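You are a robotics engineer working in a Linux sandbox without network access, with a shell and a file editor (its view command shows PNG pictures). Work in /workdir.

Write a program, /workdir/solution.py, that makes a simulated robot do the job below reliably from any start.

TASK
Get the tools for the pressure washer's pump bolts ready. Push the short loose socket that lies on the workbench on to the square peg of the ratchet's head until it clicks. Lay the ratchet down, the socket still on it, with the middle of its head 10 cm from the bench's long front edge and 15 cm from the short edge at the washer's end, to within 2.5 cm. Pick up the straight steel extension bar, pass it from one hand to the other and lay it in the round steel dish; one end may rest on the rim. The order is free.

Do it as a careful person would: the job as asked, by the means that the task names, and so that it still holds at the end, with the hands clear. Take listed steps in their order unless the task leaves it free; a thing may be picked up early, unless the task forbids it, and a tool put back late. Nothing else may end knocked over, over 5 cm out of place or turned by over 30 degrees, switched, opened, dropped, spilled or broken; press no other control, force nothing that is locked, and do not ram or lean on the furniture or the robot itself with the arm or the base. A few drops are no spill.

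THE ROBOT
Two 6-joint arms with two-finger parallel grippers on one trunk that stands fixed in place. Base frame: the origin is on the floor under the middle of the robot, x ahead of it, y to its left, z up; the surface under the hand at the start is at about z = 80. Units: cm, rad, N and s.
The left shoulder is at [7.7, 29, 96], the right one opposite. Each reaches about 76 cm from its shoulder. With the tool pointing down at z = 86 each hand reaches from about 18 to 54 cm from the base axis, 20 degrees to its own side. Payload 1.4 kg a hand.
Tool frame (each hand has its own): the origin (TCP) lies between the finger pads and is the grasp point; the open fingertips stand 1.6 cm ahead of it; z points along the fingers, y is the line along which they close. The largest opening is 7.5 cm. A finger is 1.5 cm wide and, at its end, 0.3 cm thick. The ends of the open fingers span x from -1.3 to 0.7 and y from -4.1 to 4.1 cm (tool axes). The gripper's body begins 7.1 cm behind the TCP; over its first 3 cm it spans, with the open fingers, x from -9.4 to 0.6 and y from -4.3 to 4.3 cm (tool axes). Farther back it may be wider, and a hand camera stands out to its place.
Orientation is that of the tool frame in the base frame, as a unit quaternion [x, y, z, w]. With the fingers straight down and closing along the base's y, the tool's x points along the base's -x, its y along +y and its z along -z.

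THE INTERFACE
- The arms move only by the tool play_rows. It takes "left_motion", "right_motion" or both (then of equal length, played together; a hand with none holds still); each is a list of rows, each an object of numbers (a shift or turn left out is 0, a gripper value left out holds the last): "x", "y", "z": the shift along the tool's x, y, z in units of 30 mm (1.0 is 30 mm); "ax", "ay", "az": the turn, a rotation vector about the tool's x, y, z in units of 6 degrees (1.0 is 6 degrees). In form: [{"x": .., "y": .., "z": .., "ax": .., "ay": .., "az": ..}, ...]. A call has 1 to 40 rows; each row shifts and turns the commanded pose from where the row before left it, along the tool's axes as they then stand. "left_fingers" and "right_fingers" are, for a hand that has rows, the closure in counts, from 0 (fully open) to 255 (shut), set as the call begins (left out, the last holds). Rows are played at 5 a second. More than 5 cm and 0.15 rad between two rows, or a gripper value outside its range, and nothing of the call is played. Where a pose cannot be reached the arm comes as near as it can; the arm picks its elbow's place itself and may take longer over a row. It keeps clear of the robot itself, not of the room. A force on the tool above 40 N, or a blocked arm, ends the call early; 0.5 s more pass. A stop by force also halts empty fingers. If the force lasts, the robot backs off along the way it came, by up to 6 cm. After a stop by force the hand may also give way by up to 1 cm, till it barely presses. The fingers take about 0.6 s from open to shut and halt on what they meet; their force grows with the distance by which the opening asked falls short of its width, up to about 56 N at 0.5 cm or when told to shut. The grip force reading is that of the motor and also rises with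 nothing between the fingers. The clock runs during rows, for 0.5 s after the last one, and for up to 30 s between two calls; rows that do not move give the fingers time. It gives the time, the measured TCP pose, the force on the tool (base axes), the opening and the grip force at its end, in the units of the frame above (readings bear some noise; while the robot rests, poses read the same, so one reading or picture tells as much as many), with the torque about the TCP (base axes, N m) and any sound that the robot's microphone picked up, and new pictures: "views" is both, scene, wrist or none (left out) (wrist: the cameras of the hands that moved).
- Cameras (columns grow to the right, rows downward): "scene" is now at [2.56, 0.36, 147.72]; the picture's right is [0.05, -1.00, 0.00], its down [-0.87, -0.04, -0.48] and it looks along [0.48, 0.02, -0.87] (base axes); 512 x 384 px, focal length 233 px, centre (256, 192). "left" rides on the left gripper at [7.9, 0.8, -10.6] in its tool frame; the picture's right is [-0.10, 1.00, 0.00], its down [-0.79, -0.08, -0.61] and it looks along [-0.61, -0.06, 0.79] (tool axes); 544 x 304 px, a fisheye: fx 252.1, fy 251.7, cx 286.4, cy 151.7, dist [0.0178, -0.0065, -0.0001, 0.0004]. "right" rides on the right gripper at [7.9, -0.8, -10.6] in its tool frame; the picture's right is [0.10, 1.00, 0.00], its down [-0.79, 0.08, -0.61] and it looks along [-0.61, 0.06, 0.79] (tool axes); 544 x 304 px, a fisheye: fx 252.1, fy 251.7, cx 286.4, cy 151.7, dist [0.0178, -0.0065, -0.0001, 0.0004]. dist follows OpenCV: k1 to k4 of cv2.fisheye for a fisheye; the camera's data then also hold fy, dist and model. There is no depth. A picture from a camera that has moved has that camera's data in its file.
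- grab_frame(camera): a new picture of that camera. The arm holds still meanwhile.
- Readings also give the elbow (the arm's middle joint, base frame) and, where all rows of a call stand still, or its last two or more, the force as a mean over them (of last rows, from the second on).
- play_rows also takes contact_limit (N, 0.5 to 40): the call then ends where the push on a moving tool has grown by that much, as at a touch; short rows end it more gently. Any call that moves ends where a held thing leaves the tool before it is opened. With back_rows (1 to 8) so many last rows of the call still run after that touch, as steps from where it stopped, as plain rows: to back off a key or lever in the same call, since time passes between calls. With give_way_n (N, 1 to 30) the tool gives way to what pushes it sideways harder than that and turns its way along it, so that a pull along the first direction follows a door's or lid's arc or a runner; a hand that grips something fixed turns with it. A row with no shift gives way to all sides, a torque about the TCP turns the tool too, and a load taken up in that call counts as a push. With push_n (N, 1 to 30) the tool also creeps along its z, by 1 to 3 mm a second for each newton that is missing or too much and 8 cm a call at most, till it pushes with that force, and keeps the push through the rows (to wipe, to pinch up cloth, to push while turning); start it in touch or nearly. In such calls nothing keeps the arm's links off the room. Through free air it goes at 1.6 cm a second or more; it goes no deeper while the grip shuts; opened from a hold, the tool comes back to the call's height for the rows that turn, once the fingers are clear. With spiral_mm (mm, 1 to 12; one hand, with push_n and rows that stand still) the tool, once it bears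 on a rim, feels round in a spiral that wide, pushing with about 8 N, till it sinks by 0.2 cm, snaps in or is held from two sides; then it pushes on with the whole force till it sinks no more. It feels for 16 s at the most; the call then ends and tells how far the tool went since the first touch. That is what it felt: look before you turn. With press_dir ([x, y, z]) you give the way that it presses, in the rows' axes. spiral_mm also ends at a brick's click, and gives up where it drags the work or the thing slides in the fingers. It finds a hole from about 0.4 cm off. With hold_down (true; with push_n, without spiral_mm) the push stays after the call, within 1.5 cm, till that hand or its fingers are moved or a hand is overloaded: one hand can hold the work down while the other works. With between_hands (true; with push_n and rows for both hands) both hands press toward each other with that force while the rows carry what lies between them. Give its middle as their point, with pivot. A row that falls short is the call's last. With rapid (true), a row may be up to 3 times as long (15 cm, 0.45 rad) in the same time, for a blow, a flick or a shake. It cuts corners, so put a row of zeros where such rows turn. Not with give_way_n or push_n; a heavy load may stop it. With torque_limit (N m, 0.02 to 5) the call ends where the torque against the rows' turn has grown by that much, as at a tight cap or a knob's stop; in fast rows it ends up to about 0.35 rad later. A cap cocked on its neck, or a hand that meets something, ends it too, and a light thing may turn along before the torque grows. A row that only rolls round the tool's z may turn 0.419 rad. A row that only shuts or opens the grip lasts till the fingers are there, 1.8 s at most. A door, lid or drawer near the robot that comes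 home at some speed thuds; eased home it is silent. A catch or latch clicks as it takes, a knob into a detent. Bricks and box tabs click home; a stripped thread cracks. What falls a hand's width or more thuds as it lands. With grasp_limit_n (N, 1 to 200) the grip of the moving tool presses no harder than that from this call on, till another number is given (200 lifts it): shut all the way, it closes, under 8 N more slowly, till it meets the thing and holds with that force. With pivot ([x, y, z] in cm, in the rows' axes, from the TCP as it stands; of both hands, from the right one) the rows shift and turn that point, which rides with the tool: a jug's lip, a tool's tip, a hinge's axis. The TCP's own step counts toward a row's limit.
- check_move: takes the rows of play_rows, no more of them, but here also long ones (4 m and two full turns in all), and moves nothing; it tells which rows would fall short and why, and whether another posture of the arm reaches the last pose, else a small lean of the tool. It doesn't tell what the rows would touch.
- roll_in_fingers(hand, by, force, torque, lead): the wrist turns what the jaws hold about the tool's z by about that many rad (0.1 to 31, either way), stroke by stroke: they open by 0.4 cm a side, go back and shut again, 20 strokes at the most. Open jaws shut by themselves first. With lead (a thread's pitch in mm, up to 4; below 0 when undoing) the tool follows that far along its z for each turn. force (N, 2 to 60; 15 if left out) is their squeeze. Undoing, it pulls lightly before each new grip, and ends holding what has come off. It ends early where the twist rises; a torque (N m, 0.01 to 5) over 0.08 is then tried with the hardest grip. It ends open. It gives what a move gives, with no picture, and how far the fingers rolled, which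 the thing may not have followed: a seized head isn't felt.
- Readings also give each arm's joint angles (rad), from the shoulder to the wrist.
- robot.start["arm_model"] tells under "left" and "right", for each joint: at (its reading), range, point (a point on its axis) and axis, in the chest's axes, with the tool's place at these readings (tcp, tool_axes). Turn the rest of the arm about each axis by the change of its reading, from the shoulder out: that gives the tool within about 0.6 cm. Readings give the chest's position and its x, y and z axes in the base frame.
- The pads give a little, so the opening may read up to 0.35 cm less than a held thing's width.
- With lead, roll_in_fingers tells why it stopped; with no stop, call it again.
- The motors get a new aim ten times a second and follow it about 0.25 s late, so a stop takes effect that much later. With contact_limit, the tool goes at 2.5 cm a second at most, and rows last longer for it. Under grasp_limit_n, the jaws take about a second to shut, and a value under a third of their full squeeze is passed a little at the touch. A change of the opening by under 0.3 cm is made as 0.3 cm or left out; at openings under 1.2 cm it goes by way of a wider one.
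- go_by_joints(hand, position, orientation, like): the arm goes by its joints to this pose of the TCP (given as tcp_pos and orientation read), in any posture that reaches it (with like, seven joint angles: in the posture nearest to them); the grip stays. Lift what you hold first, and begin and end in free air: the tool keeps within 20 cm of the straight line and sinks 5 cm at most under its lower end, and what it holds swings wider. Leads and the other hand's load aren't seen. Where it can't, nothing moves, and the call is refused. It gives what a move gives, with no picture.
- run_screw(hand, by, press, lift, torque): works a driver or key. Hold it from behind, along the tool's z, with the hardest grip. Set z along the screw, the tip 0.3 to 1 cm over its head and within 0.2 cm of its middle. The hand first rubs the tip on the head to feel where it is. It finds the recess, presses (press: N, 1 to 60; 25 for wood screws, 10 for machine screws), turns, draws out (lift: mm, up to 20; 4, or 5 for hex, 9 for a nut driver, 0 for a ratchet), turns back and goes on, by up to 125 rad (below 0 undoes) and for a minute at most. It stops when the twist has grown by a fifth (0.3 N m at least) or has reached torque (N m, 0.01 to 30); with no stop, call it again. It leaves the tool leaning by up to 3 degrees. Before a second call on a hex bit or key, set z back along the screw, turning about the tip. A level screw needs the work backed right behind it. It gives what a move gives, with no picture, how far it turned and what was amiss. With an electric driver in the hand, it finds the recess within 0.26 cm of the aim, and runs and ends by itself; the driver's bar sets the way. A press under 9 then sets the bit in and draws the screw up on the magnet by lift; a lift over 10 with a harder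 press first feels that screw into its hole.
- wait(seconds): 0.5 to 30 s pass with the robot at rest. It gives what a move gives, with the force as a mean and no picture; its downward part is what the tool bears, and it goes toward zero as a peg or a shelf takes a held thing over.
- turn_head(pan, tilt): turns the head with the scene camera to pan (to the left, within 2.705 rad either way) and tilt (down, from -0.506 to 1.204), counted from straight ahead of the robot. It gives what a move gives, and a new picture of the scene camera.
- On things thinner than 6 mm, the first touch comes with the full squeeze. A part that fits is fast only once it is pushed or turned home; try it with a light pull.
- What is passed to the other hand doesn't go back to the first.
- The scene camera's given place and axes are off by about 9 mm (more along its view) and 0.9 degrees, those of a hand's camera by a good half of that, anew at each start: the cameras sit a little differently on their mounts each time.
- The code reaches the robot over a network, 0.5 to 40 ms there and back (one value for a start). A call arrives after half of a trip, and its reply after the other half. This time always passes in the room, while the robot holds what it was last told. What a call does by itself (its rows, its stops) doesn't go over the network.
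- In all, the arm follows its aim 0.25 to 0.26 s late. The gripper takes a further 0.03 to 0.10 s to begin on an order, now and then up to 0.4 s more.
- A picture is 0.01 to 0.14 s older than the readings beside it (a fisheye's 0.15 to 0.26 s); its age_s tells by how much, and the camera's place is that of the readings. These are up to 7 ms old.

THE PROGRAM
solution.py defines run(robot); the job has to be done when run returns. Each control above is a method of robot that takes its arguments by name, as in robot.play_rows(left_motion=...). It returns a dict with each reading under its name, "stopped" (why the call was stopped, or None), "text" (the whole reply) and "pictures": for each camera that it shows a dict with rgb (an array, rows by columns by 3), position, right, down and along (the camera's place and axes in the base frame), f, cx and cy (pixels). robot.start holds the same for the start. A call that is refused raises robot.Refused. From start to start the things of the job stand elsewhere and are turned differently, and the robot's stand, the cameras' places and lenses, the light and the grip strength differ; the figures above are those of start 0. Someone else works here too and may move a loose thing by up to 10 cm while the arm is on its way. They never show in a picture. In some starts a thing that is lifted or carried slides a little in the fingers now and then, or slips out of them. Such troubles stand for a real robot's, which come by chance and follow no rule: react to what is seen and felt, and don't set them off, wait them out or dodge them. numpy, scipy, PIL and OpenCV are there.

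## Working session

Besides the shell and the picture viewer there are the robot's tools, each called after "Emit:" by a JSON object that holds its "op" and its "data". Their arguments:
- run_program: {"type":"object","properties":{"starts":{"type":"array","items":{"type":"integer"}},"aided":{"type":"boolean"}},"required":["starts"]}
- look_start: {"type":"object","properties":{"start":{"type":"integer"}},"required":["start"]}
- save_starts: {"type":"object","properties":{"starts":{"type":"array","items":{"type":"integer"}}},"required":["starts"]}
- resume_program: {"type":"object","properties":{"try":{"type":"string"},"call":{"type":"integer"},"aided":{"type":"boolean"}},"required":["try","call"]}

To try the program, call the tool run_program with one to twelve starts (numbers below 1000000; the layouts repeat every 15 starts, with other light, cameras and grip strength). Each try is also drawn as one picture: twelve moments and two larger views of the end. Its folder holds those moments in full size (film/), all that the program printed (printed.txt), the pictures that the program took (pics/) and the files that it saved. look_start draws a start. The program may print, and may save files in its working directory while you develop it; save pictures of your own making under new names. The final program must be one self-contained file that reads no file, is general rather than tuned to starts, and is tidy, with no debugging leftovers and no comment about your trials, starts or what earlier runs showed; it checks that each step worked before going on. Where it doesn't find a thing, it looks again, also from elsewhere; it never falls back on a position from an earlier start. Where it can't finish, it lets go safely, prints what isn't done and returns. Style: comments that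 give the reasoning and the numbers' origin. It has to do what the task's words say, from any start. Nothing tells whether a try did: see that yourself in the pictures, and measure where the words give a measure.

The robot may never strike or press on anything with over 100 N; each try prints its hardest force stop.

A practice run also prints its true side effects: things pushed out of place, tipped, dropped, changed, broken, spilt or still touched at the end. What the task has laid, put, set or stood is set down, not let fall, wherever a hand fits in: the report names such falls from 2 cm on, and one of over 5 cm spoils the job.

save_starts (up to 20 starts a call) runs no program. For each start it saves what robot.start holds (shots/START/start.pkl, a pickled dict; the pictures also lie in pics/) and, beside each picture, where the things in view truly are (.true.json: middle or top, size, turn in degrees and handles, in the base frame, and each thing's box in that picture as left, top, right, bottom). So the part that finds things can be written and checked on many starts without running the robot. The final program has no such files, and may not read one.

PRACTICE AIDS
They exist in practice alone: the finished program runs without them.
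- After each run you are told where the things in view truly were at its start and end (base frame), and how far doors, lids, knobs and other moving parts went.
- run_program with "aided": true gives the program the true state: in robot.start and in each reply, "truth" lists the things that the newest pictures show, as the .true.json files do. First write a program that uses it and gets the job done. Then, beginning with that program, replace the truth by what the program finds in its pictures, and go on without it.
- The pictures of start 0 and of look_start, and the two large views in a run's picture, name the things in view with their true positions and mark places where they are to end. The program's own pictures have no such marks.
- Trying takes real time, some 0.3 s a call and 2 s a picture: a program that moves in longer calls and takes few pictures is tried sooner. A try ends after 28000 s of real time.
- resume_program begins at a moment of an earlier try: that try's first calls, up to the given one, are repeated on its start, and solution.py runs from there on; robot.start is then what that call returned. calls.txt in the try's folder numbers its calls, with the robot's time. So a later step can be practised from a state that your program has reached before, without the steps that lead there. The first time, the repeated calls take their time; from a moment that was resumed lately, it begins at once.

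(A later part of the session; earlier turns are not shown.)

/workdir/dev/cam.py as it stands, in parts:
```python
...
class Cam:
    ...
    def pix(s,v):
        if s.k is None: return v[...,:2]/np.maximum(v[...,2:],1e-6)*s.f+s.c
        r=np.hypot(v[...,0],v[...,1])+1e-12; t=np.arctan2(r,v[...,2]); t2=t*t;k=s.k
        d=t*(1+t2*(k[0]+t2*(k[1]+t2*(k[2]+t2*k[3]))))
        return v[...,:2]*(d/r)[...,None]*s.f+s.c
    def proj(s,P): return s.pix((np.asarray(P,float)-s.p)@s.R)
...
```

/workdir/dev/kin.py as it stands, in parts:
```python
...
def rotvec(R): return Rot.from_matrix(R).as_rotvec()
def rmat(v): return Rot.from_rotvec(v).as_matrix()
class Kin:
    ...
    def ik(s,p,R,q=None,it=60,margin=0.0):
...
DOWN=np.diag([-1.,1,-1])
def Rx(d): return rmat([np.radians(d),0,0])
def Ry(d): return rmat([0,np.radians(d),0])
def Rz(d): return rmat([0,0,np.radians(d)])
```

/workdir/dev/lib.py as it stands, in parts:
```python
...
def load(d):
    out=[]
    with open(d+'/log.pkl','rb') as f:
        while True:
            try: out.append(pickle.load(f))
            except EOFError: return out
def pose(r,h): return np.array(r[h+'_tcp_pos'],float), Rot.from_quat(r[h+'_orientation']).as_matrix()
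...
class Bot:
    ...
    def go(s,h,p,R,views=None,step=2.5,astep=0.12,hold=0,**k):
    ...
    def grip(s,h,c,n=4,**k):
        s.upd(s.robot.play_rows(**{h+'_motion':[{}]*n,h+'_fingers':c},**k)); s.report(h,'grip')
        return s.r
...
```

View /tmp/m0.png

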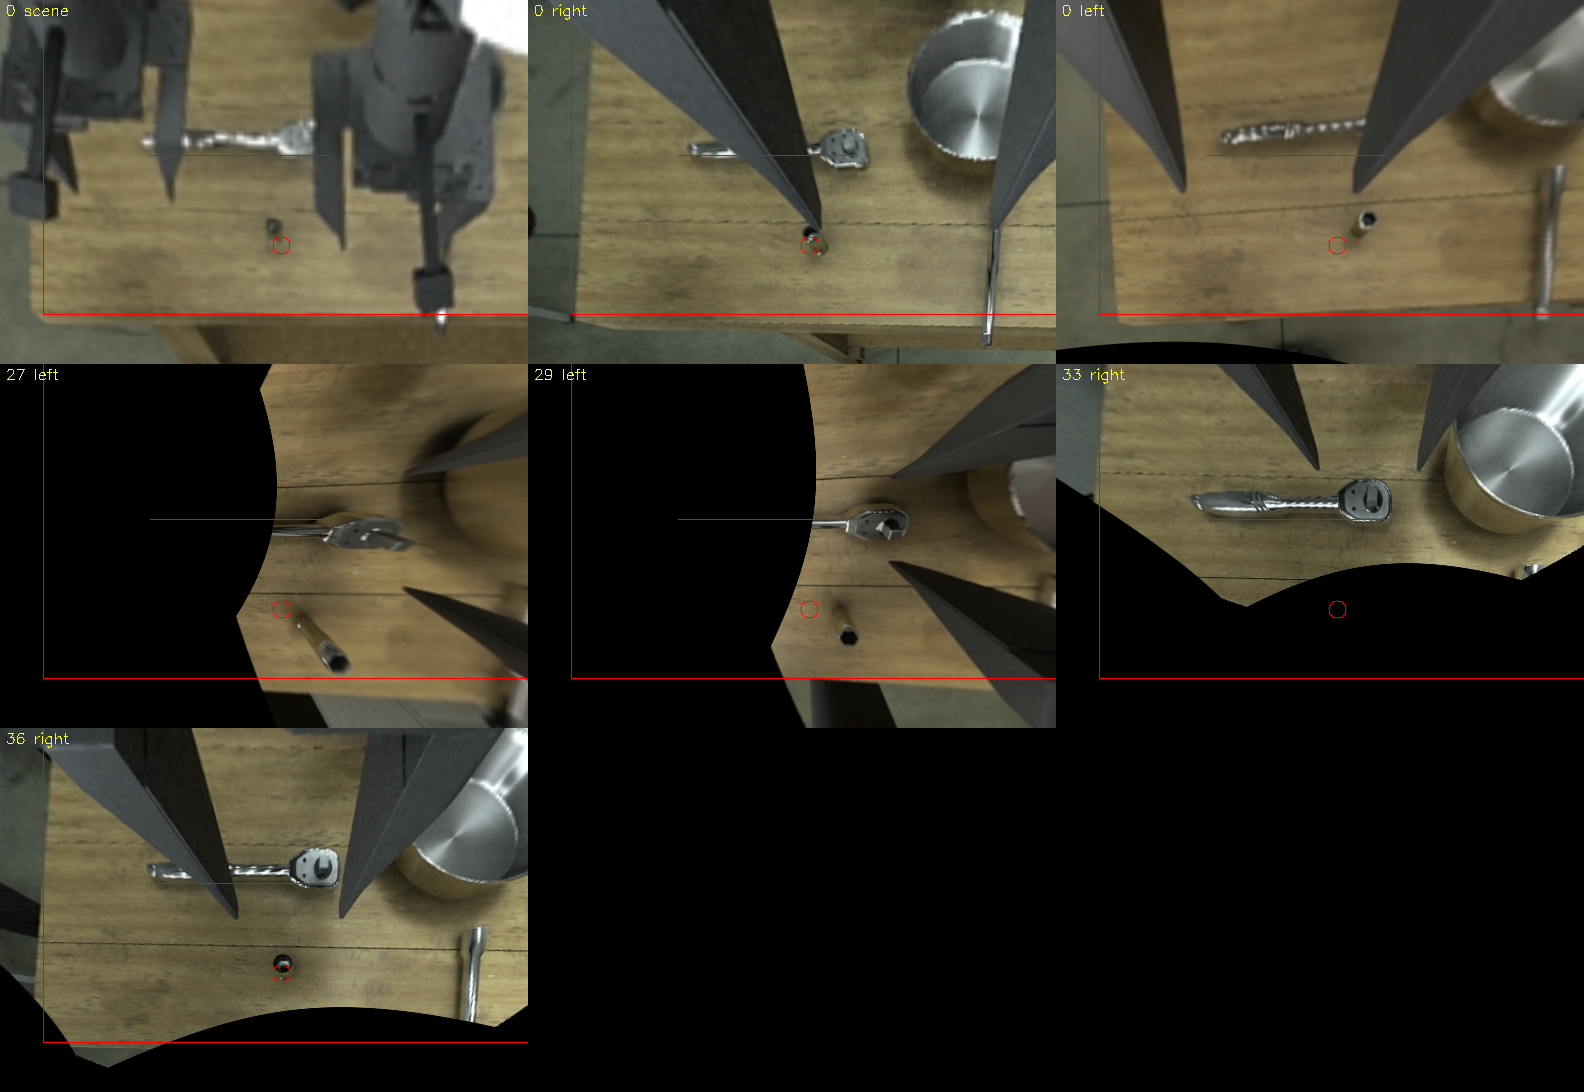

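```bash
cd /workdir; cat > solution.py <<'EOF'
import sys; sys.path.insert(0,'/workdir/dev')
from lib import *
def run(robot):
    b=Bot(robot)
    K={h:Kin(robot.start,h) for h in ('left','right')}
    S=np.array(b.truth['socket']['centre']); S[2]=80
    park={'left':[24,40,100],'right':[24,-40,100]}
    for h in park: b.go(h,park[h],DOWN)
    b.robot.turn_head(pan=0.0,tilt=1.0)
    rng=np.random.default_rng(1)
    for h,sg in (('left',1),('right',-1)):
        n=0
        while n<22:
            p=S+[rng.uniform(-10,7),sg*rng.uniform(-12,22),rng.uniform(9,20)]
            R=Rx(-sg*rng.uniform(-10,30))@Ry(-rng.uniform(-15,30))@Rz(-sg*rng.uniform(-40,100))@DOWN
            if (R@[7.9,0,-10.6])[2]+p[2]<92: continue
            q=K[h].q0.copy()
            q,e=K[h].ik(p,R,q,margin=0.1)
            if e>0.05 or q[2]<0.6: continue
            p0,R0=b.cmd[h]; ok=True
            for t in np.linspace(0,1,6):
                q,e=K[h].ik(p0+t*(p-p0),R0@rmat(t*rotvec(R0.T@R)),q,margin=0.03); ok&=e<0.05
            if not ok: continue
            b.go(h,p,R,'wrist',hold=2); n+=1
        b.go(h,park[h],DOWN)
    b.go('right',[26,-14,95],Ry(20)@DOWN,'wrist',hold=2)
    for c in (60,120,180,220,255): b.grip('right',c,views='wrist')
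    b.go('left',[26,14,95],Ry(20)@DOWN,'wrist',hold=2)
    for c in (60,120,180,220,255): b.grip('left',c,views='wrist')
EOF
```

```text
(no output)
```

Emit:
{"op": "run_program", "data": {"starts": [0,6,8], "aided": true}}

```text
start 0: the program ran to its end; ended at 161 s after 61 calls; force stops 0; side effects: none; picture: runs/004_start0/film.png
truly, at the start (base frame, cm): ratchet middle [46.1, 7.4, 81.6], turned -90.0 degrees; workbench top [68.2, -47.4, 80.0], turned -90.0 degrees; extension bar middle [31.8, -18.8, 80.7], turned -91.0 degrees; steel parts dish middle [49.0, -17.0, 82.1], turned -90.0 degrees; socket middle [35.0, 0.0, 81.3], turned -90.0 degrees; right washer wheel middle [68.5, -16.4, 95.3], turned to 0.0 degrees (shut 0.0, open 360.0); pump bolt middle [64.5, 13.8, 80.6], turned -138.0 degrees
truly, at the end (base frame, cm): ratchet middle [46.1, 7.4, 81.6], turned -90.0 degrees; workbench top [68.2, -47.4, 80.0], turned -90.0 degrees; extension bar middle [31.8, -18.8, 80.7], turned -91.0 degrees; steel parts dish middle [49.0, -17.0, 82.1], turned -90.0 degrees; socket middle [35.0, 0.0, 81.3], turned -90.0 degrees; pump bolt middle [64.5, 13.8, 80.6], turned -138.0 degrees; right washer wheel middle [68.5, -16.4, 95.3], turned to 0.0 degrees (shut 0.0, open 360.0)
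truly, parts that move: right washer wheel turns from 0 (shut) to 360 (open) degrees: 0 at the start, 0 to 0 on the way, 0 at the end; old pump inlet nut turns from 0 (shut) to 360 (open) degrees: -0 at the start, -0 to -0 on the way, -0 at the end; right engine lug slides from 0 (shut) to 0 (open) mm: 0 at the start, 0 to 0 on the way, 0 at the end; oil filler neck slides from 0 (shut) to 0 (open) mm: -0 at the start, -0 to -0 on the way, -0 at the end
1.35] err [-0.18 -0.25  0.24] [ 0.26  0.19 -0.28] F [-1.3, -4.3, -1.0] gap 7.5  
#40  right at [ 41.27 -15.13  96.07] err [ 0.05 -0.05 -0.32] [-0.18  0.47  0.58] F [3.4, 1.2, 1.4] gap 7.5  
#41  right at [27.   -0.18 90.18] err [-0.01  0.07  0.15] [ 0.47 -0.05 -0.21] F [-3.1, -3.2, -0.7] gap 7.5  
#42  right at [29.8   8.63 97.33] err [-0.1  -0.05  0.18] [ 0.5  -0.28  0.01] F [-1.7, -3.1, -1.5] gap 7.5  
#43  right at [ 32.22 -11.23  90.9 ] err [-0.08  0.07  0.18] [ 0.41 -0.15  0.02] F [-2.7, -0.9, -0.4] gap 7.5  
#44  right at [28.79 -2.22 93.94] err [ 0.11 -0.12 -0.16] [-0.44  0.27  0.13] F [3.2, 2.5, 0.8] gap 7.5  
#45  right at [38.75  9.54 90.3 ] err [-0.3  -0.36  0.28] [ 0.32  0.44 -0.13] F [-3.7, -3.6, -0.8] gap 7.5  
#46  right at [27.36 -0.84 92.65] err [ 0.11  0.31 -0.08] [ 0.1  -0.34  0.57] F [2.2, 3.1, 0.3] gap 7.5  
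#47  right at [40.63 -9.07 90.47] err [-0.13  0.09  0.19] [ 0.74 -0.45 -0.02] F [-3.9, -2.7, -0.6] gap 7.5  
#48  right at [35.83 -9.   89.06] err [ 0.09 -0.04 -0.29] [-0.33  0.39 -0.44] F [2.6, 1.2, -0.4] gap 7.5  
#49  right at [ 24.16 -40.09  99.59] err [ 0.16 -0.09 -0.41] [0.46 0.   0.23] F [-1.9, 2.1, -2.7] gap 7.5  
#50  right at [ 25.92 -14.33  94.88] err [-0.08 -0.33 -0.12] [ 0.33 -0.66  0.52] F [-4.1, -2.9, -1.4] gap 7.5  
#51 grip right at [ 25.94 -14.24  94.82] err [-0.06 -0.24 -0.18] [ 0.31 -0.19  0.41] F [-1.3, -1.4, -0.5] gap 5.7  
#52 grip right at [ 25.96 -14.24  94.88] err [-0.04 -0.24 -0.12] [ 0.31 -0.19  0.41] F [-3.1, -1.8, -1.1] gap 4.0  
#53 grip right at [ 25.96 -14.24  94.87] err [-0.04 -0.24 -0.13] [ 0.31 -0.19  0.41] F [-4.3, -2.7, -1.7] gap 2.2  
#54 grip right at [ 25.97 -14.24  94.87] err [-0.03 -0.24 -0.13] [ 0.31 -0.19  0.41] F [-3.4, -1.8, -0.7] gap 1.0  
#55 grip right at [ 25.96 -14.22  94.88] err [-0.04 -0.22 -0.12] [ 0.31 -0.19  0.41] F [-1.8, -1.1, 0.0] gap 0.0  
#56  left at [26.05 14.19 95.12] err [0.05 0.19 0.12] [ 0.19 -0.3  -0.27] F [-2.4, 2.0, -1.1] gap 7.5  
#57 grip left at [26.08 14.16 95.12] err [0.08 0.16 0.12] [ 0.3  -0.3  -0.29] F [-3.7, 2.0, -0.1] gap 5.7  
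#58 grip left at [26.09 14.17 95.12] err [0.09 0.17 0.12] [ 0.3  -0.3  -0.29] F [-1.6, 1.7, -0.4] gap 4.0  
#59 grip left at [26.09 14.17 95.13] err [0.09 0.17 0.13] [ 0.3  -0.3  -0.29] F [-1.6, 1.3, -0.7] gap 2.2  
#60 grip left at [26.09 14.16 95.13] err [0.09 0.16 0.13] [ 0.19 -0.3  -0.27] F [-0.9, 1.7, -0.4] gap 1.0  
#61 grip left at [26.09 14.16 95.13] err [0.09 0.16 0.13] [ 0.19 -0.3  -0.27] F [-0.7, 1.5, -0.3] gap 0.0

start 6: the program ran to its end; ended at 164 s after 61 calls; force stops 0; side effects: none; picture: runs/004_start6/film.png
truly, at the start (base frame, cm): ratchet middle [44.9, 9.5, 81.6], turned -90.0 degrees; workbench top [68.2, -42.4, 80.0], turned -90.0 degrees; extension bar middle [31.8, -13.8, 80.7], turned -91.0 degrees; steel parts dish middle [49.0, -12.0, 82.1], turned -90.0 degrees; socket middle [35.0, 5.0, 81.3], turned -90.0 degrees; pump bolt middle [64.5, 18.8, 80.6], turned -138.0 degrees; right washer wheel middle [68.5, -11.4, 95.3], turned to 0.0 degrees (shut 0.0, open 360.0)
truly, at the end (base frame, cm): ratchet middle [44.9, 9.5, 81.6], turned -90.0 degrees; workbench top [68.2, -42.4, 80.0], turned -90.0 degrees; extension bar middle [31.8, -13.8, 80.7], turned -91.0 degrees; steel parts dish middle [49.0, -12.0, 82.1], turned -90.0 degrees; socket middle [35.0, 5.0, 81.3], turned -90.0 degrees; pump bolt middle [64.5, 18.8, 80.6], turned -138.0 degrees; right washer wheel middle [68.5, -11.4, 95.3], turned to 0.0 degrees (shut 0.0, open 360.0); spanner middle [57.5, -42.0, 80.4], turned -86.0 degrees
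truly, parts that move: right washer wheel turns from 0 (shut) to 360 (open) degrees: 0 at the start, 0 to 0 on the way, 0 at the end; right engine lug slides from 0 (shut) to 0 (open) mm: 0 at the start, 0 to 0 on the way, 0 at the end; old pump inlet nut turns from 0 (shut) to 360 (open) degrees: -0 at the start, -0 to -0 on the way, -0 at the end; oil filler neck slides from 0 (shut) to 0 (open) mm: -0 at the start, -0 to -0 on the way, -0 at the end
7 -0.06  0.23] [ 0.34 -0.52 -0.14] F [-3.2, -2.8, -0.1] gap 7.5  
#40  right at [29.94 13.61 97.54] err [ 0.04 -0.07  0.39] [ 0.77 -0.17  0.27] F [-3.4, -5.4, -1.4] gap 7.5  
#41  right at [32.58 -6.24 91.02] err [0.28 0.06 0.3 ] [ 0.41 -1.1   0.  ] F [0.0, -0.7, 0.2] gap 7.5  
#42  right at [28.69  2.8  93.9 ] err [ 0.01 -0.1  -0.2 ] [-0.31  0.6   0.17] F [1.6, 1.1, 0.1] gap 7.5  
#43  right at [38.94 14.72 90.32] err [-0.11 -0.18  0.3 ] [ 0.34  0.36 -0.27] F [-3.6, -4.2, -0.9] gap 7.5  
#44  right at [27.51  4.12 92.54] err [ 0.26  0.27 -0.19] [-0.14 -0.39  0.55] F [2.8, 3.3, 0.6] gap 7.5  
#45  right at [40.63 -3.95 90.59] err [-0.13  0.21  0.31] [ 0.54 -0.28  0.07] F [-4.1, -3.2, -1.8] gap 7.5  
#46  right at [35.84 -4.07 89.14] err [ 0.1  -0.11 -0.21] [-0.16  0.51 -0.3 ] F [1.7, 2.4, -0.2] gap 7.5  
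#47  right at [ 35.93 -15.26  92.92] err [-0.05 -0.07  0.08] [-0.14 -0.27  0.58] F [-4.8, 0.1, -0.4] gap 7.5  
#48  right at [29.48 -1.91 94.76] err [-0.23 -0.2  -0.37] [-0.52  1.11 -0.13] F [0.1, -0.2, -0.7] gap 7.5  
#49  right at [ 24.02 -39.83  99.8 ] err [ 0.02  0.17 -0.2 ] [ 0.46 -0.23 -0.11] F [-2.1, 2.1, -3.6] gap 7.5  
#50  right at [ 26.07 -14.21  95.13] err [ 0.07 -0.21  0.13] [ 0.25 -0.3   0.07] F [-3.3, -2.2, -1.9] gap 7.5  
#51 grip right at [ 26.06 -14.19  95.14] err [ 0.06 -0.19  0.14] [ 0.13 -0.42  0.09] F [-1.9, -2.0, -0.7] gap 5.7  
#52 grip right at [ 26.11 -14.16  95.14] err [ 0.11 -0.16  0.14] [ 0.13 -0.42  0.09] F [-2.8, -2.8, -1.7] gap 4.0  
#53 grip right at [ 26.12 -14.16  95.14] err [ 0.12 -0.16  0.14] [ 0.13 -0.42  0.09] F [-1.4, -1.0, -1.5] gap 2.2  
#54 grip right at [ 26.12 -14.16  95.14] err [ 0.12 -0.16  0.14] [ 0.13 -0.42  0.09] F [-1.8, -1.0, 0.0] gap 0.99  
#55 grip right at [ 26.12 -14.16  95.13] err [ 0.12 -0.16  0.13] [ 0.13 -0.42  0.09] F [-0.3, -1.4, 0.4] gap 0.0  
#56  left at [25.98 14.24 95.05] err [-0.02  0.24  0.05] [ 0.05 -0.66 -0.36] F [-3.3, 3.8, -1.5] gap 7.5  
#57 grip left at [25.97 14.22 95.02] err [-0.03  0.22  0.02] [ 0.07 -0.19 -0.25] F [-1.0, 0.8, -1.1] gap 5.7  
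#58 grip left at [25.97 14.21 95.02] err [-0.03  0.21  0.02] [ 0.07 -0.19 -0.25] F [-2.1, 2.5, -0.4] gap 4.0  
#59 grip left at [25.97 14.21 95.02] err [-0.03  0.21  0.02] [ 0.07 -0.19 -0.25] F [-0.4, 1.2, -0.6] gap 2.2  
#60 grip left at [25.97 14.21 95.02] err [-0.03  0.21  0.02] [ 0.07 -0.19 -0.25] F [-1.1, 1.5, -1.1] gap 0.99  
#61 grip left at [25.97 14.21 95.02] err [-0.03  0.21  0.02] [ 0.05 -0.19 -0.36] F [-1.4, 0.7, -0.9] gap 0.0

start 8: the program ran to its end; ended at 160 s after 61 calls; force stops 0; side effects: none; picture: runs/004_start8/film.png
truly, at the start (base frame, cm): ratchet middle [45.1, 4.1, 81.6], turned -90.0 degrees; workbench top [73.2, -47.4, 80.0], turned -90.0 degrees; extension bar middle [36.8, -18.8, 80.7], turned -91.0 degrees; steel parts dish middle [54.0, -17.0, 82.1], turned -90.0 degrees; socket middle [40.0, 0.0, 81.3], turned -90.0 degrees; pump bolt middle [69.5, 13.8, 80.6], turned -138.0 degrees; right washer wheel middle [73.5, -16.4, 95.3], turned to 0.0 degrees (shut 0.0, open 360.0)
truly, at the end (base frame, cm): ratchet middle [45.1, 4.1, 81.6], turned -90.0 degrees; workbench top [73.2, -47.4, 80.0], turned -90.0 degrees; extension bar middle [36.8, -18.8, 80.7], turned -91.0 degrees; steel parts dish middle [54.0, -17.0, 82.1], turned -90.0 degrees; socket middle [40.0, 0.0, 81.3], turned -90.0 degrees
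truly, parts that move: right washer wheel turns from 0 (shut) to 360 (open) degrees: 0 at the start, 0 to 0 on the way, 0 at the end; old pump inlet nut turns from 0 (shut) to 360 (open) degrees: -0 at the start, -0 to -0 on the way, -0 at the end; right engine lug slides from 0 (shut) to 0 (open) mm: 0 at the start, 0 to 0 on the way, 0 at the end; oil filler neck slides from 0 (shut) to 0 (open) mm: -0 at the start, -0 to -0 on the way, -0 at the end
   0.35  0.37] [ 0.56 -0.17  0.07] F [-2.5, -0.2, 0.1] gap 7.5  
#40  right at [40.7  -9.11 88.97] err [-0.04 -0.15 -0.38] [-0.42  0.63 -0.32] F [2.7, 3.1, -0.4] gap 7.5  
#41  right at [34.73 -6.86 95.17] err [ 0.02 -0.15  0.04] [ 0.03 -0.41 -0.09] F [-6.4, -5.3, -3.1] gap 7.5  
#42  right at [40.39  3.2  93.62] err [-0.16 -0.3   0.23] [-0.26  0.22  0.04] F [-4.3, -3.3, -0.2] gap 7.5  
#43  right at [30.87 10.33 91.56] err [-0.24  0.1   0.23] [0.62 0.04 0.57] F [-1.3, -5.5, -0.9] gap 7.5  
#44  right at [33.18  3.64 94.71] err [-0.16 -0.08  0.28] [ 0.31 -0.47 -0.01] F [-6.4, -5.9, -3.1] gap 7.5  
#45  right at [ 33.65 -14.51  91.89] err [ 0.03 -0.04 -0.17] [-0.72  0.31 -0.1 ] F [2.6, 0.7, 0.5] gap 7.5  
#46  right at [32.98 -4.47 93.12] err [ 0.02  0.03 -0.02] [0.38 0.02 0.28] F [-1.8, -1.9, -0.8] gap 7.5  
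#47  right at [44.07 10.22 98.51] err [-0.09 -0.02  0.41] [ 0.77  0.02 -0.11] F [-4.4, -6.7, -2.7] gap 7.5  
#48  right at [33.11 -2.88 93.46] err [ 0.38  0.15 -0.37] [-0.3  -0.33 -0.09] F [3.4, 4.5, 1.0] gap 7.5  
#49  right at [ 24.31 -39.94  99.71] err [ 0.31  0.06 -0.29] [ 0.11 -0.11  0.34] F [-3.0, 2.5, -1.6] gap 7.5  
#50  right at [ 25.78 -14.21  95.08] err [-0.22 -0.21  0.08] [-0.24 -0.66  0.62] F [-3.2, -2.8, -0.9] gap 7.5  
#51 grip right at [ 25.84 -14.17  95.07] err [-0.16 -0.17  0.07] [-0.28 -0.55  0.4 ] F [-4.0, -1.8, -0.3] gap 5.7  
#52 grip right at [ 25.86 -14.13  95.08] err [-0.14 -0.13  0.08] [-0.26 -0.55  0.51] F [-3.1, -2.6, -0.6] gap 4.0  
#53 grip right at [ 25.84 -14.06  95.09] err [-0.16 -0.06  0.09] [-0.05 -0.3   0.36] F [-2.7, -1.6, -0.9] gap 2.2  
#54 grip right at [ 25.81 -14.07  95.12] err [-0.19 -0.07  0.12] [-0.05 -0.19  0.36] F [-2.9, -1.7, -0.5] gap 1.0  
#55 grip right at [ 25.81 -14.07  95.11] err [-0.19 -0.07  0.11] [-0.05 -0.19  0.36] F [-2.5, -1.4, -0.2] gap 0.0  
#56  left at [25.86 14.47 95.14] err [-0.14  0.47  0.14] [ 0.17 -0.08 -0.38] F [-4.0, 2.3, -0.9] gap 7.5  
#57 grip left at [25.84 14.42 95.13] err [-0.16  0.42  0.13] [ 0.28 -0.19 -0.4 ] F [-1.8, 1.0, -0.2] gap 5.7  
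#58 grip left at [25.83 14.42 95.13] err [-0.17  0.42  0.13] [ 0.28 -0.19 -0.4 ] F [-2.1, 2.2, -0.9] gap 4.0  
#59 grip left at [25.86 14.41 95.08] err [-0.14  0.41  0.08] [ 0.39  0.04 -0.42] F [-2.5, 1.9, -0.8] gap 2.2  
#60 grip left at [25.88 14.4  95.08] err [-0.12  0.4   0.08] [ 0.28  0.04 -0.4 ] F [-2.0, 1.2, -0.7] gap 1.0  
#61 grip left at [25.88 14.37 95.09] err [-0.12  0.37  0.09] [ 0.41  0.04 -0.31] F [-2.6, 2.4, -0.6] gap 0.0
```

```bash
cd /workdir; cat > /tmp/t.py <<'EOF'
import sys; sys.path.insert(0,'/workdir/dev')
from lib import *; from cam import *
from PIL import Image
L=load('runs/004_start8')
sc=Image.fromarray(L[3][2]['pictures']['scene']['rgb']).resize((1024,768),Image.LANCZOS)
W=Image.new('RGB',(1024+544,304*3)); W.paste(sc,(0,0))
for j,i in enumerate((50,53,55)):
    C=Cam(L[i][2]['pictures']['right']); p,R=pose(L[i][2],'right'); g=L[i][2]['right_finger_gap']
    im=C.rgb.copy()
    for P in ([0,g/2,0],[0,-g/2,0],[0,g/2,1.6],[0,-g/2,1.6]):
        u=C.proj(p+R@np.array(P)); cv2.circle(im,tuple(np.round(u).astype(int)),1,(255,0,0),-1)
    W.paste(Image.fromarray(im).rotate(180),(1024,304*j))
W.save('/tmp/m0.png')
for n in range(15):
    s=pickle.load(open(f'shots/{n}/start.pkl','rb'))
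    o=[]
    for h in ('left','right'):
        C=Cam(s['pictures'][h]);p,R=pose(s,h); o+=[R.T@(C.p-p),R.T@C.R[:,2],C.f,C.c]
    if n<5: print(n,*o,C.k)
EOF
python3 /tmp/t.py
```

```text
0 [  7.97   0.72 -10.61] [-0.61 -0.06  0.79] [252.1 251.7] [286.4 151.7] [  7.92  -0.82 -10.63] [-0.61  0.06  0.79] [252.1 251.7] [286.4 151.7] [ 0.02 -0.01 -0.    0.  ]
1 [  7.98   0.82 -10.6 ] [-0.61 -0.06  0.79] [252.1 251.7] [286.4 151.7] [  7.98  -0.77 -10.65] [-0.61  0.06  0.79] [252.1 251.7] [286.4 151.7] [ 0.02 -0.01 -0.    0.  ]
2 [  7.88   0.77 -10.63] [-0.61 -0.06  0.79] [252.1 251.7] [286.4 151.7] [  7.92  -0.73 -10.63] [-0.61  0.06  0.79] [252.1 251.7] [286.4 151.7] [ 0.02 -0.01 -0.    0.  ]
3 [  8.01   0.74 -10.63] [-0.61 -0.06  0.79] [252.1 251.7] [286.4 151.7] [  7.98  -0.78 -10.62] [-0.61  0.06  0.79] [252.1 251.7] [286.4 151.7] [ 0.02 -0.01 -0.    0.  ]
4 [  7.96   0.72 -10.63] [-0.61 -0.06  0.79] [252.1 251.7] [286.4 151.7] [  7.95  -0.81 -10.6 ] [-0.61  0.06  0.79] [252.1 251.7] [286.4 151.7] [ 0.02 -0.01 -0.    0.  ]
```

View /tmp/m0.png

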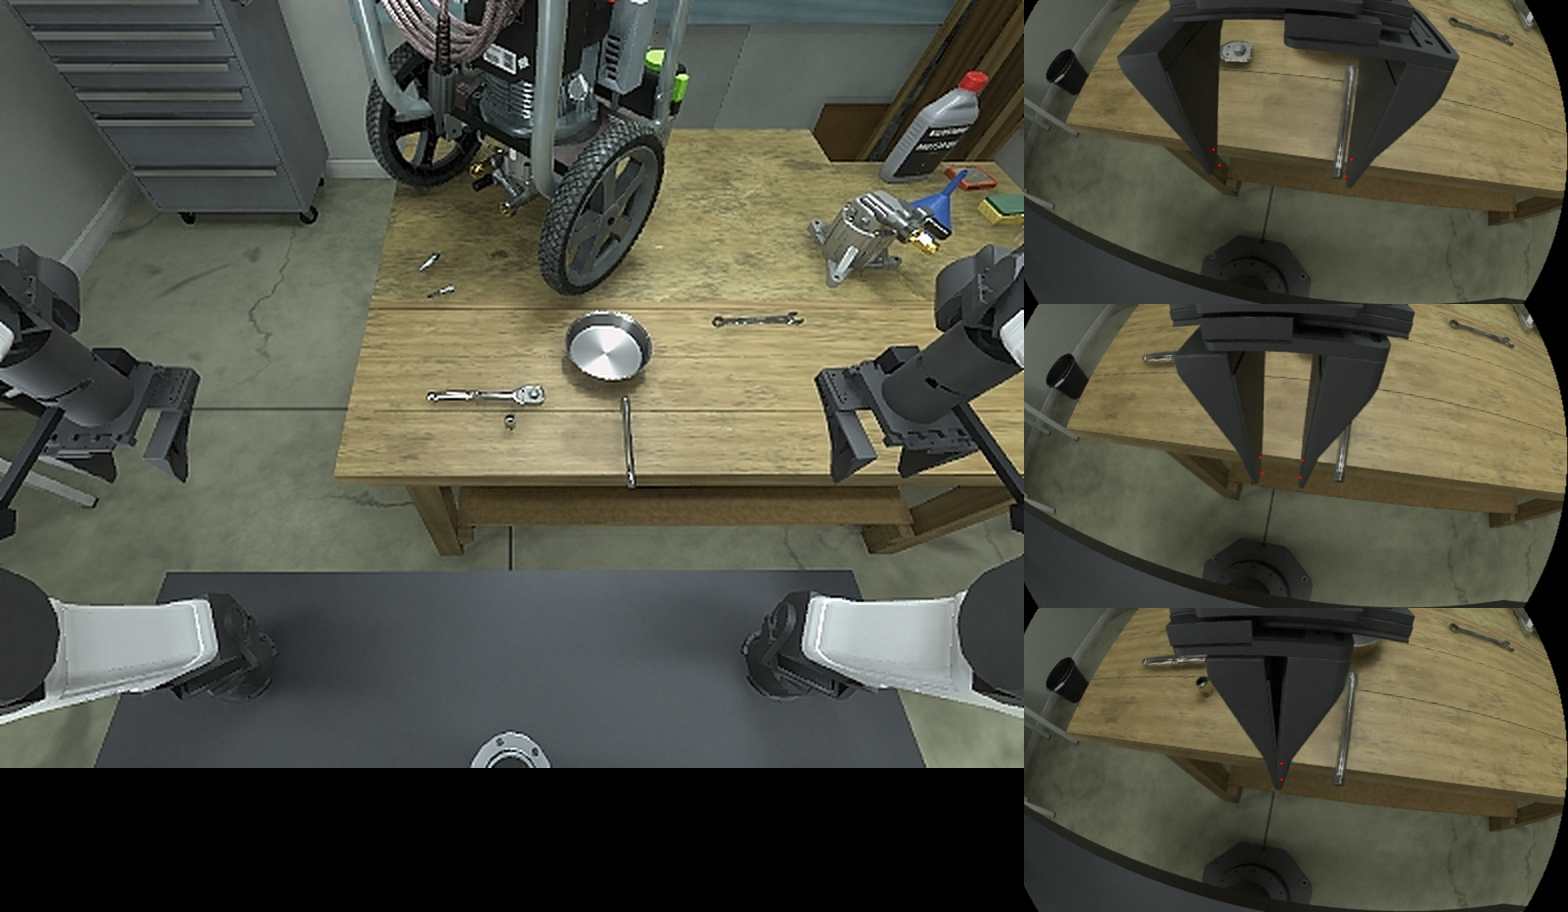

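```bash
cd /workdir; cat > dev/reg.py <<'EOF'
import numpy as np, cv2
from cam import *
X0,X1,Y0,Y1,RES=20.,76.,-46.,40.,0.1
GX,GY=np.meshgrid(np.arange(X1,X0,-RES),np.arange(Y1,Y0,-RES),indexing='ij')
G=np.stack([GX,GY,np.full_like(GX,80.)],-1).astype(np.float32)
def blur(a,s): return cv2.GaussianBlur(a,(0,0),s)
def woodmask(rgb):
    a=blur(rgb.astype(np.float32),1.2)+4
    w=np.log(a[...,0]/a[...,2])
    return (w>0.38)&(a[...,0]>40)&(a[...,0]>a[...,1]*0.98)
def flat(C,s1,s2,maxfoot=0.3):
    v=((G-C.p.astype(np.float32))@C.R.astype(np.float32))
    uv=C.pix(v).astype(np.float32)
    d=np.linalg.norm(v,axis=-1); foot=d/C.f[0]*d/(C.p[2]-80)
    g=np.log(C.rgb.astype(np.float32).mean(2)+10)
    m=cv2.erode(cv2.morphologyEx(woodmask(C.rgb).astype(np.uint8),cv2.MORPH_CLOSE,np.ones((3,3),np.uint8)),np.ones((5,5),np.uint8),borderValue=0)
    F=cv2.remap(blur(g,0.5),uv[...,0],uv[...,1],cv2.INTER_LINEAR)
    M=cv2.remap(m,uv[...,0],uv[...,1],cv2.INTER_NEAREST).astype(np.float32)*(foot<maxfoot)*(v[...,2]>0)
    M=M.astype(np.float32)
    B=(blur(F*M,s1)/(blur(M,s1)+1e-3)-blur(F*M,s2)/(blur(M,s2)+1e-3))*M
    return np.tanh(B/0.05).astype(np.float32),M
def world(rc): return np.stack([X1-rc[...,0]*RES,Y1-rc[...,1]*RES,np.full(rc.shape[:-1],80.)],-1)
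def match(A,B,half,search,stride,minc=0.5):
    (Fa,Ma),(Fb,Mb)=A,B
    k=2*half+1
    ok=(cv2.blur(Ma,(k,k))>0.93)&(cv2.blur(Mb,(k,k))>0.5)
    Fb=cv2.copyMakeBorder(Fb,search,search,search,search,cv2.BORDER_CONSTANT)
    out=[]
    for r in range(half,Fa.shape[0]-half,stride):
        for c in range(half,Fa.shape[1]-half,stride):
            if not ok[r,c]: continue
            T=Fa[r-half:r+half+1,c-half:c+half+1]
            S=cv2.matchTemplate(Fb[r-half:r+half+1+2*search,c-half:c+half+1+2*search],T,cv2.TM_CCOEFF_NORMED)
            _,v,_,(x,y)=cv2.minMaxLoc(S)
            if v<minc or not(0<x<2*search and 0<y<2*search): continue
            n=S[y-1:y+2,x-1:x+2]
            H=-np.array([[n[0,1]-2*v+n[2,1],(n[2,2]+n[0,0]-n[0,2]-n[2,0])/4],[0,n[1,0]-2*v+n[1,2]]]);H[1,0]=H[0,1]
            if np.linalg.det(H)<=1e-7: continue
            d=np.linalg.solve(H,[(n[2,1]-n[0,1])/2,(n[1,2]-n[1,0])/2])
            if np.abs(d).max()>1: continue
            out.append([r,c,r+y-search+d[0],c+x-search+d[1],v,H[0,0],H[1,1]])
    return np.array(out).reshape(-1,7)
def inliers(m,thr):
    if len(m)<8: return m[:0]
    H,k=cv2.findHomography(m[:,:2].copy(),m[:,2:4].copy(),cv2.RANSAC,thr,maxIters=3000)
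    if H is None or k.sum()<8: return m[:0]
    return m[k.ravel()>0]
EOF
cat > /tmp/t.py <<'EOF'
import sys,time; sys.path.insert(0,'/workdir/dev')
from lib import *; from reg import *
from PIL import Image
for run in ('004_start0','004_start6','004_start8'):
    L=load('runs/'+run)
    sc=Cam(L[3][2]['pictures']['scene'])
    A=flat(sc,2.0,8,0.7)
    o=[]
    for i in range(4,50):
        for c,p in L[i][2]['pictures'].items():
            C=Cam(p); t=time.time();B=flat(C,2.5,8,0.45); m=match(B,A,28,50,20,0.4); k=inliers(m,3)
            o.append(f'{len(k)}/{len(m)}')
    print(*o,time.time()-t)
B2=flat(C,0.8,5)
Image.fromarray(np.clip(np.vstack([np.hstack([A[0],B[0]]),np.hstack([flat(Cam(L[4][2]['pictures']['left']),.8,5)[0],B2[0]])])*127+128,0,255).astype(np.uint8)).save('/tmp/m0.png')
EOF
python3 /tmp/t.py
```

```text
80/92 156/177 62/71 81/91 69/79 117/126 146/156 113/124 145/171 155/172 110/133 113/131 133/149 101/132 143/163 159/179 158/167 92/110 134/158 112/127 114/127 100/110 62/77 126/137 162/180 126/146 76/92 169/182 137/151 108/126 175/201 116/133 93/105 141/157 82/92 141/157 101/121 136/162 137/153 115/130 77/104 139/158 150/168 50/68 0.17686223983764648
71/85 59/108 40/48 16/33 8/37 69/111 60/101 93/124 28/101 28/104 105/117 75/97 52/108 71/100 75/123 46/130 99/134 59/89 74/121 49/77 66/103 45/69 64/74 77/85 43/52 69/71 60/64 29/38 73/82 100/116 0/5 101/112 64/72 58/73 45/53 63/87 99/108 83/92 39/44 91/111 100/123 34/40 67/86 39/47 0.12256145477294922
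0/5 0/1 0/0 51/55 13/21 36/59 28/35 10/12 15/32 18/30 22/22 14/17 41/48 20/25 9/10 13/25 0/8 25/31 0/10 25/35 0/4 43/61 56/85 0/0 25/38 19/34 41/53 41/57 0/19 67/101 39/59 27/49 28/52 28/46 58/67 0/23 22/37 55/85 38/51 41/55 0/9 32/61 70/84 13/31 0.1366438865661621
```

View /tmp/m0.png

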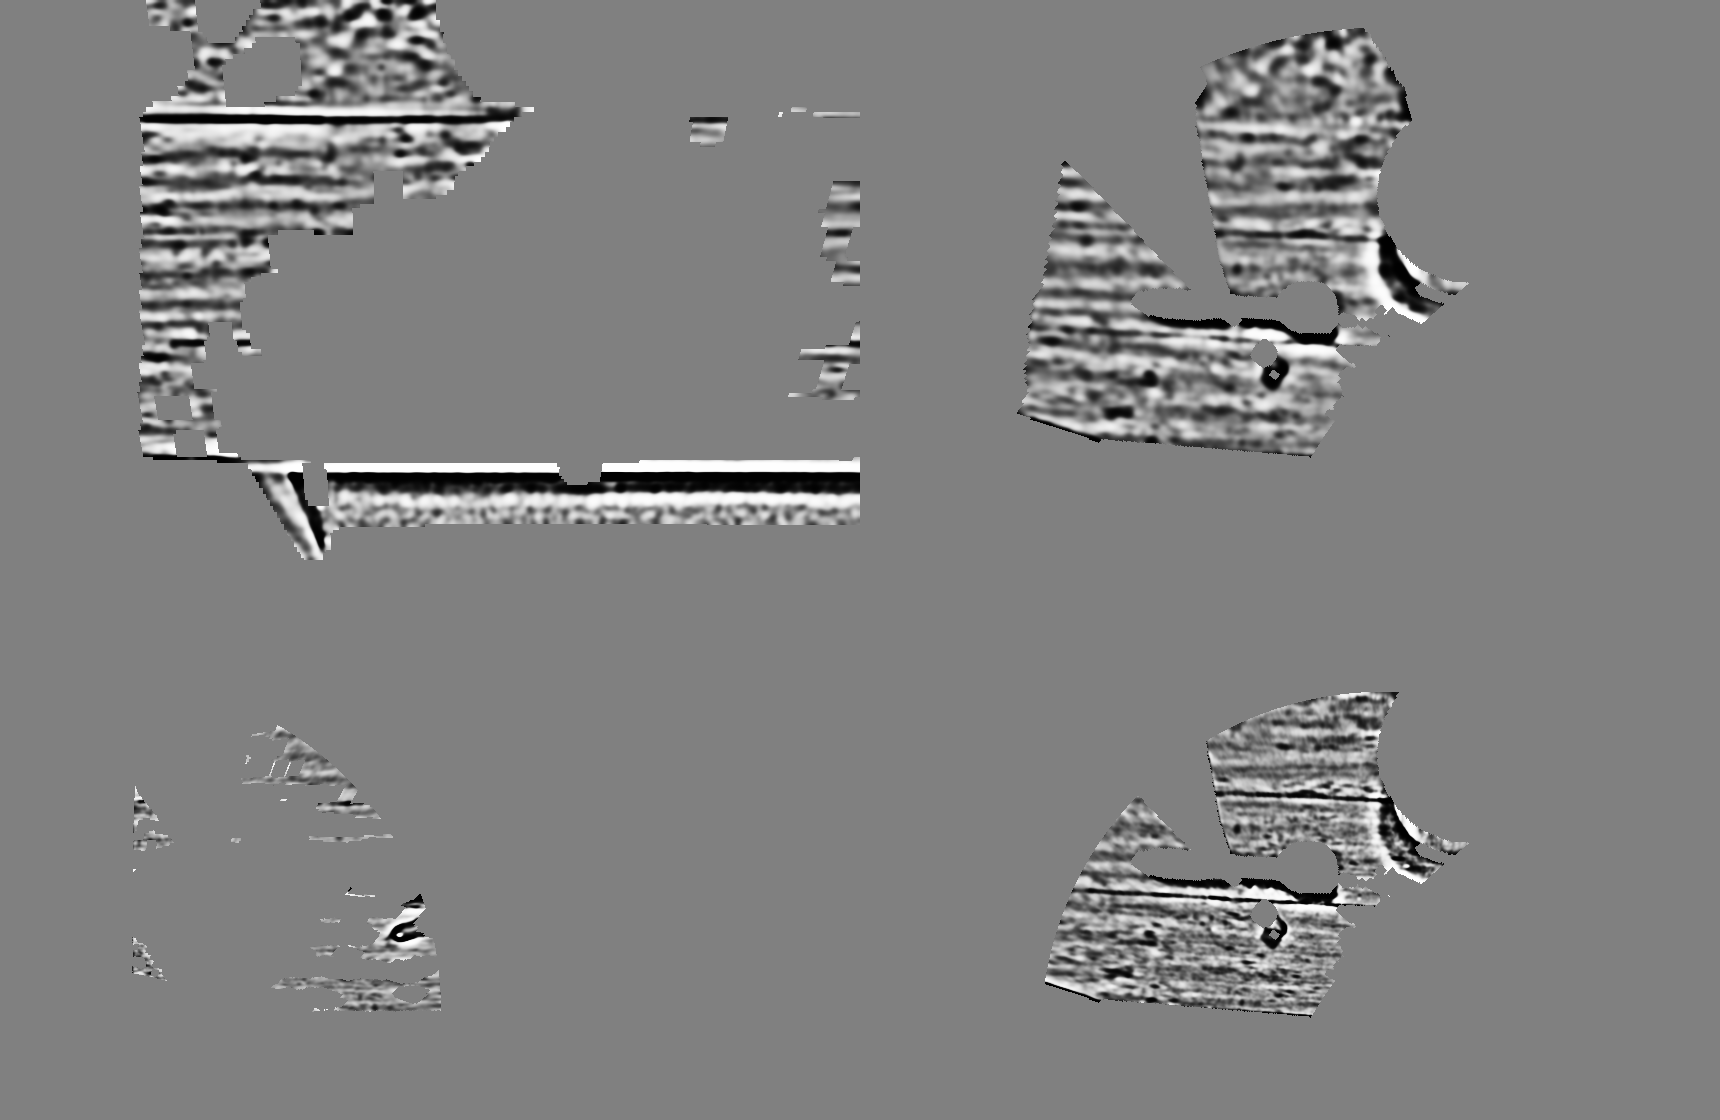

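```bash
cd /workdir; cat > /tmp/t.py <<'EOF'
import sys,time,json; sys.path.insert(0,'/workdir/dev')
from lib import *; from reg import *
for n in range(15):
    s=pickle.load(open(f'shots/{n}/start.pkl','rb'))
    T={t['name']:t for c in ('scene','left','right') for t in json.load(open(f'shots/{n}/pics/000_{c}.true.json'))['things']}
    S=np.array(T['socket']['centre']);S[2]=80
    o=[]
    for c in ('scene','left','right'):
        C=Cam(s['pictures'][c]); a=blur(C.rgb.astype(np.float32),1.2)+4
        w=np.log(a[...,0]/a[...,2]); g=np.log(a[...,0]/a[...,1])
        def samp(P):
            uv=np.round(C.proj(P)).astype(int); k=(uv[:,0]>0)&(uv[:,0]<w.shape[1])&(uv[:,1]>0)&(uv[:,1]<w.shape[0]); uv=uv[k]
            return w[uv[:,1],uv[:,0]],g[uv[:,1],uv[:,0]],a[uv[:,1],uv[:,0],1]
        r=np.random.rand(3000,3)
        W,Gg,V=samp(S+r*[14,40,0]+[-5,-20,0]); k=W>np.percentile(W,80)-0.2
        o.append(f'{c} wood {np.percentile(W[k],5):.2f} {np.median(W[k]):.2f} {np.median(Gg[k]):.2f} {np.median(V[k]):.0f}')
        if c=='scene':
            W,Gg,V=samp(r*[20,20,0]+[45,60,0]); o.append(f'floor {np.median(W):.2f} {np.median(Gg):.2f}')
        else: o.append(f'fing {np.median(w[270:300,200:330]):.2f} {np.median(g[270:300,200:330]):.2f} {np.median(a[270:300,200:330]):.0f}')
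    print(n,' | '.join(o))
EOF
python3 /tmp/t.py
```

```text
0 scene wood 0.35 0.42 0.09 147 | floor 0.15 -0.04 | left wood 0.40 0.45 0.10 146 | fing 0.00 -0.02 65 | right wood 0.37 0.47 0.10 139 | fing -0.02 -0.04 65
1 scene wood 0.38 0.51 0.11 124 | floor 0.25 -0.02 | left wood 0.52 0.59 0.16 143 | fing 0.13 0.03 81 | right wood 0.48 0.55 0.14 167 | fing 0.10 0.01 85
2 scene wood 0.24 0.34 0.07 150 | floor 0.13 -0.04 | left wood 0.35 0.41 0.10 142 | fing 0.05 -0.02 59 | right wood 0.26 0.36 0.06 160 | fing -0.09 -0.08 72
3 scene wood 0.31 0.43 0.10 156 | floor 0.22 -0.01 | left wood 0.43 0.51 0.14 163 | fing 0.13 0.04 53 | right wood 0.46 0.55 0.14 150 | fing 0.10 0.02 54
4 scene wood 0.20 0.32 0.07 151 | floor 0.14 -0.04 | left wood 0.34 0.43 0.09 140 | fing -0.00 -0.04 58 | right wood 0.23 0.36 0.03 146 | fing -0.14 -0.12 55
5 scene wood 0.29 0.40 0.08 132 | floor 0.18 -0.03 | left wood 0.46 0.52 0.11 128 | fing 0.01 -0.03 64 | right wood 0.34 0.43 0.06 135 | fing -0.06 -0.08 48
6 scene wood 0.29 0.39 0.09 126 | floor 0.13 -0.04 | left wood 0.43 0.49 0.13 118 | fing 0.02 -0.00 53 | right wood 0.31 0.39 0.06 122 | fing -0.11 -0.08 69
7 scene wood 0.47 0.59 0.19 134 | floor 0.36 0.07 | left wood 0.47 0.54 0.14 125 | fing 0.11 0.03 49 | right wood 0.49 0.59 0.15 154 | fing 0.13 0.02 53
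8 scene wood 0.17 0.29 0.06 146 | floor 0.11 -0.06 | left wood 0.26 0.34 0.06 169 | fing -0.08 -0.07 75 | right wood 0.35 0.47 0.09 124 | fing -0.00 -0.05 42
9 scene wood 0.37 0.44 0.11 144 | floor 0.22 -0.01 | left wood 0.44 0.49 0.11 136 | fing -0.01 -0.02 76 | right wood 0.35 0.45 0.10 134 | fing -0.02 -0.03 51
10 scene wood 0.46 0.61 0.18 110 | floor 0.32 0.04 | left wood 0.44 0.50 0.10 120 | fing 0.48 0.05 68 | right wood 0.56 0.61 0.15 138 | fing 0.11 0.00 68
11 scene wood 0.36 0.45 0.12 139 | floor 0.25 0.00 | left wood 0.31 0.38 0.07 144 | fing -0.05 -0.06 64 | right wood 0.33 0.44 0.10 165 | fing 0.00 -0.02 72
12 scene wood 0.31 0.41 0.10 124 | floor 0.17 -0.02 | left wood 0.30 0.37 0.09 122 | fing -0.07 -0.03 62 | right wood 0.35 0.47 0.11 117 | fing -0.03 -0.03 49
13 scene wood 0.31 0.45 0.13 137 | floor 0.20 0.01 | left wood 0.37 0.43 0.10 125 | fing -0.03 -0.03 57 | right wood 0.38 0.46 0.13 142 | fing 0.00 0.01 80
14 scene wood 0.38 0.43 0.12 114 | floor 0.17 -0.01 | left wood 0.46 0.51 0.16 146 | fing 0.10 0.04 68 | right wood 0.37 0.46 0.11 205 | fing 0.01 -0.02 93
```

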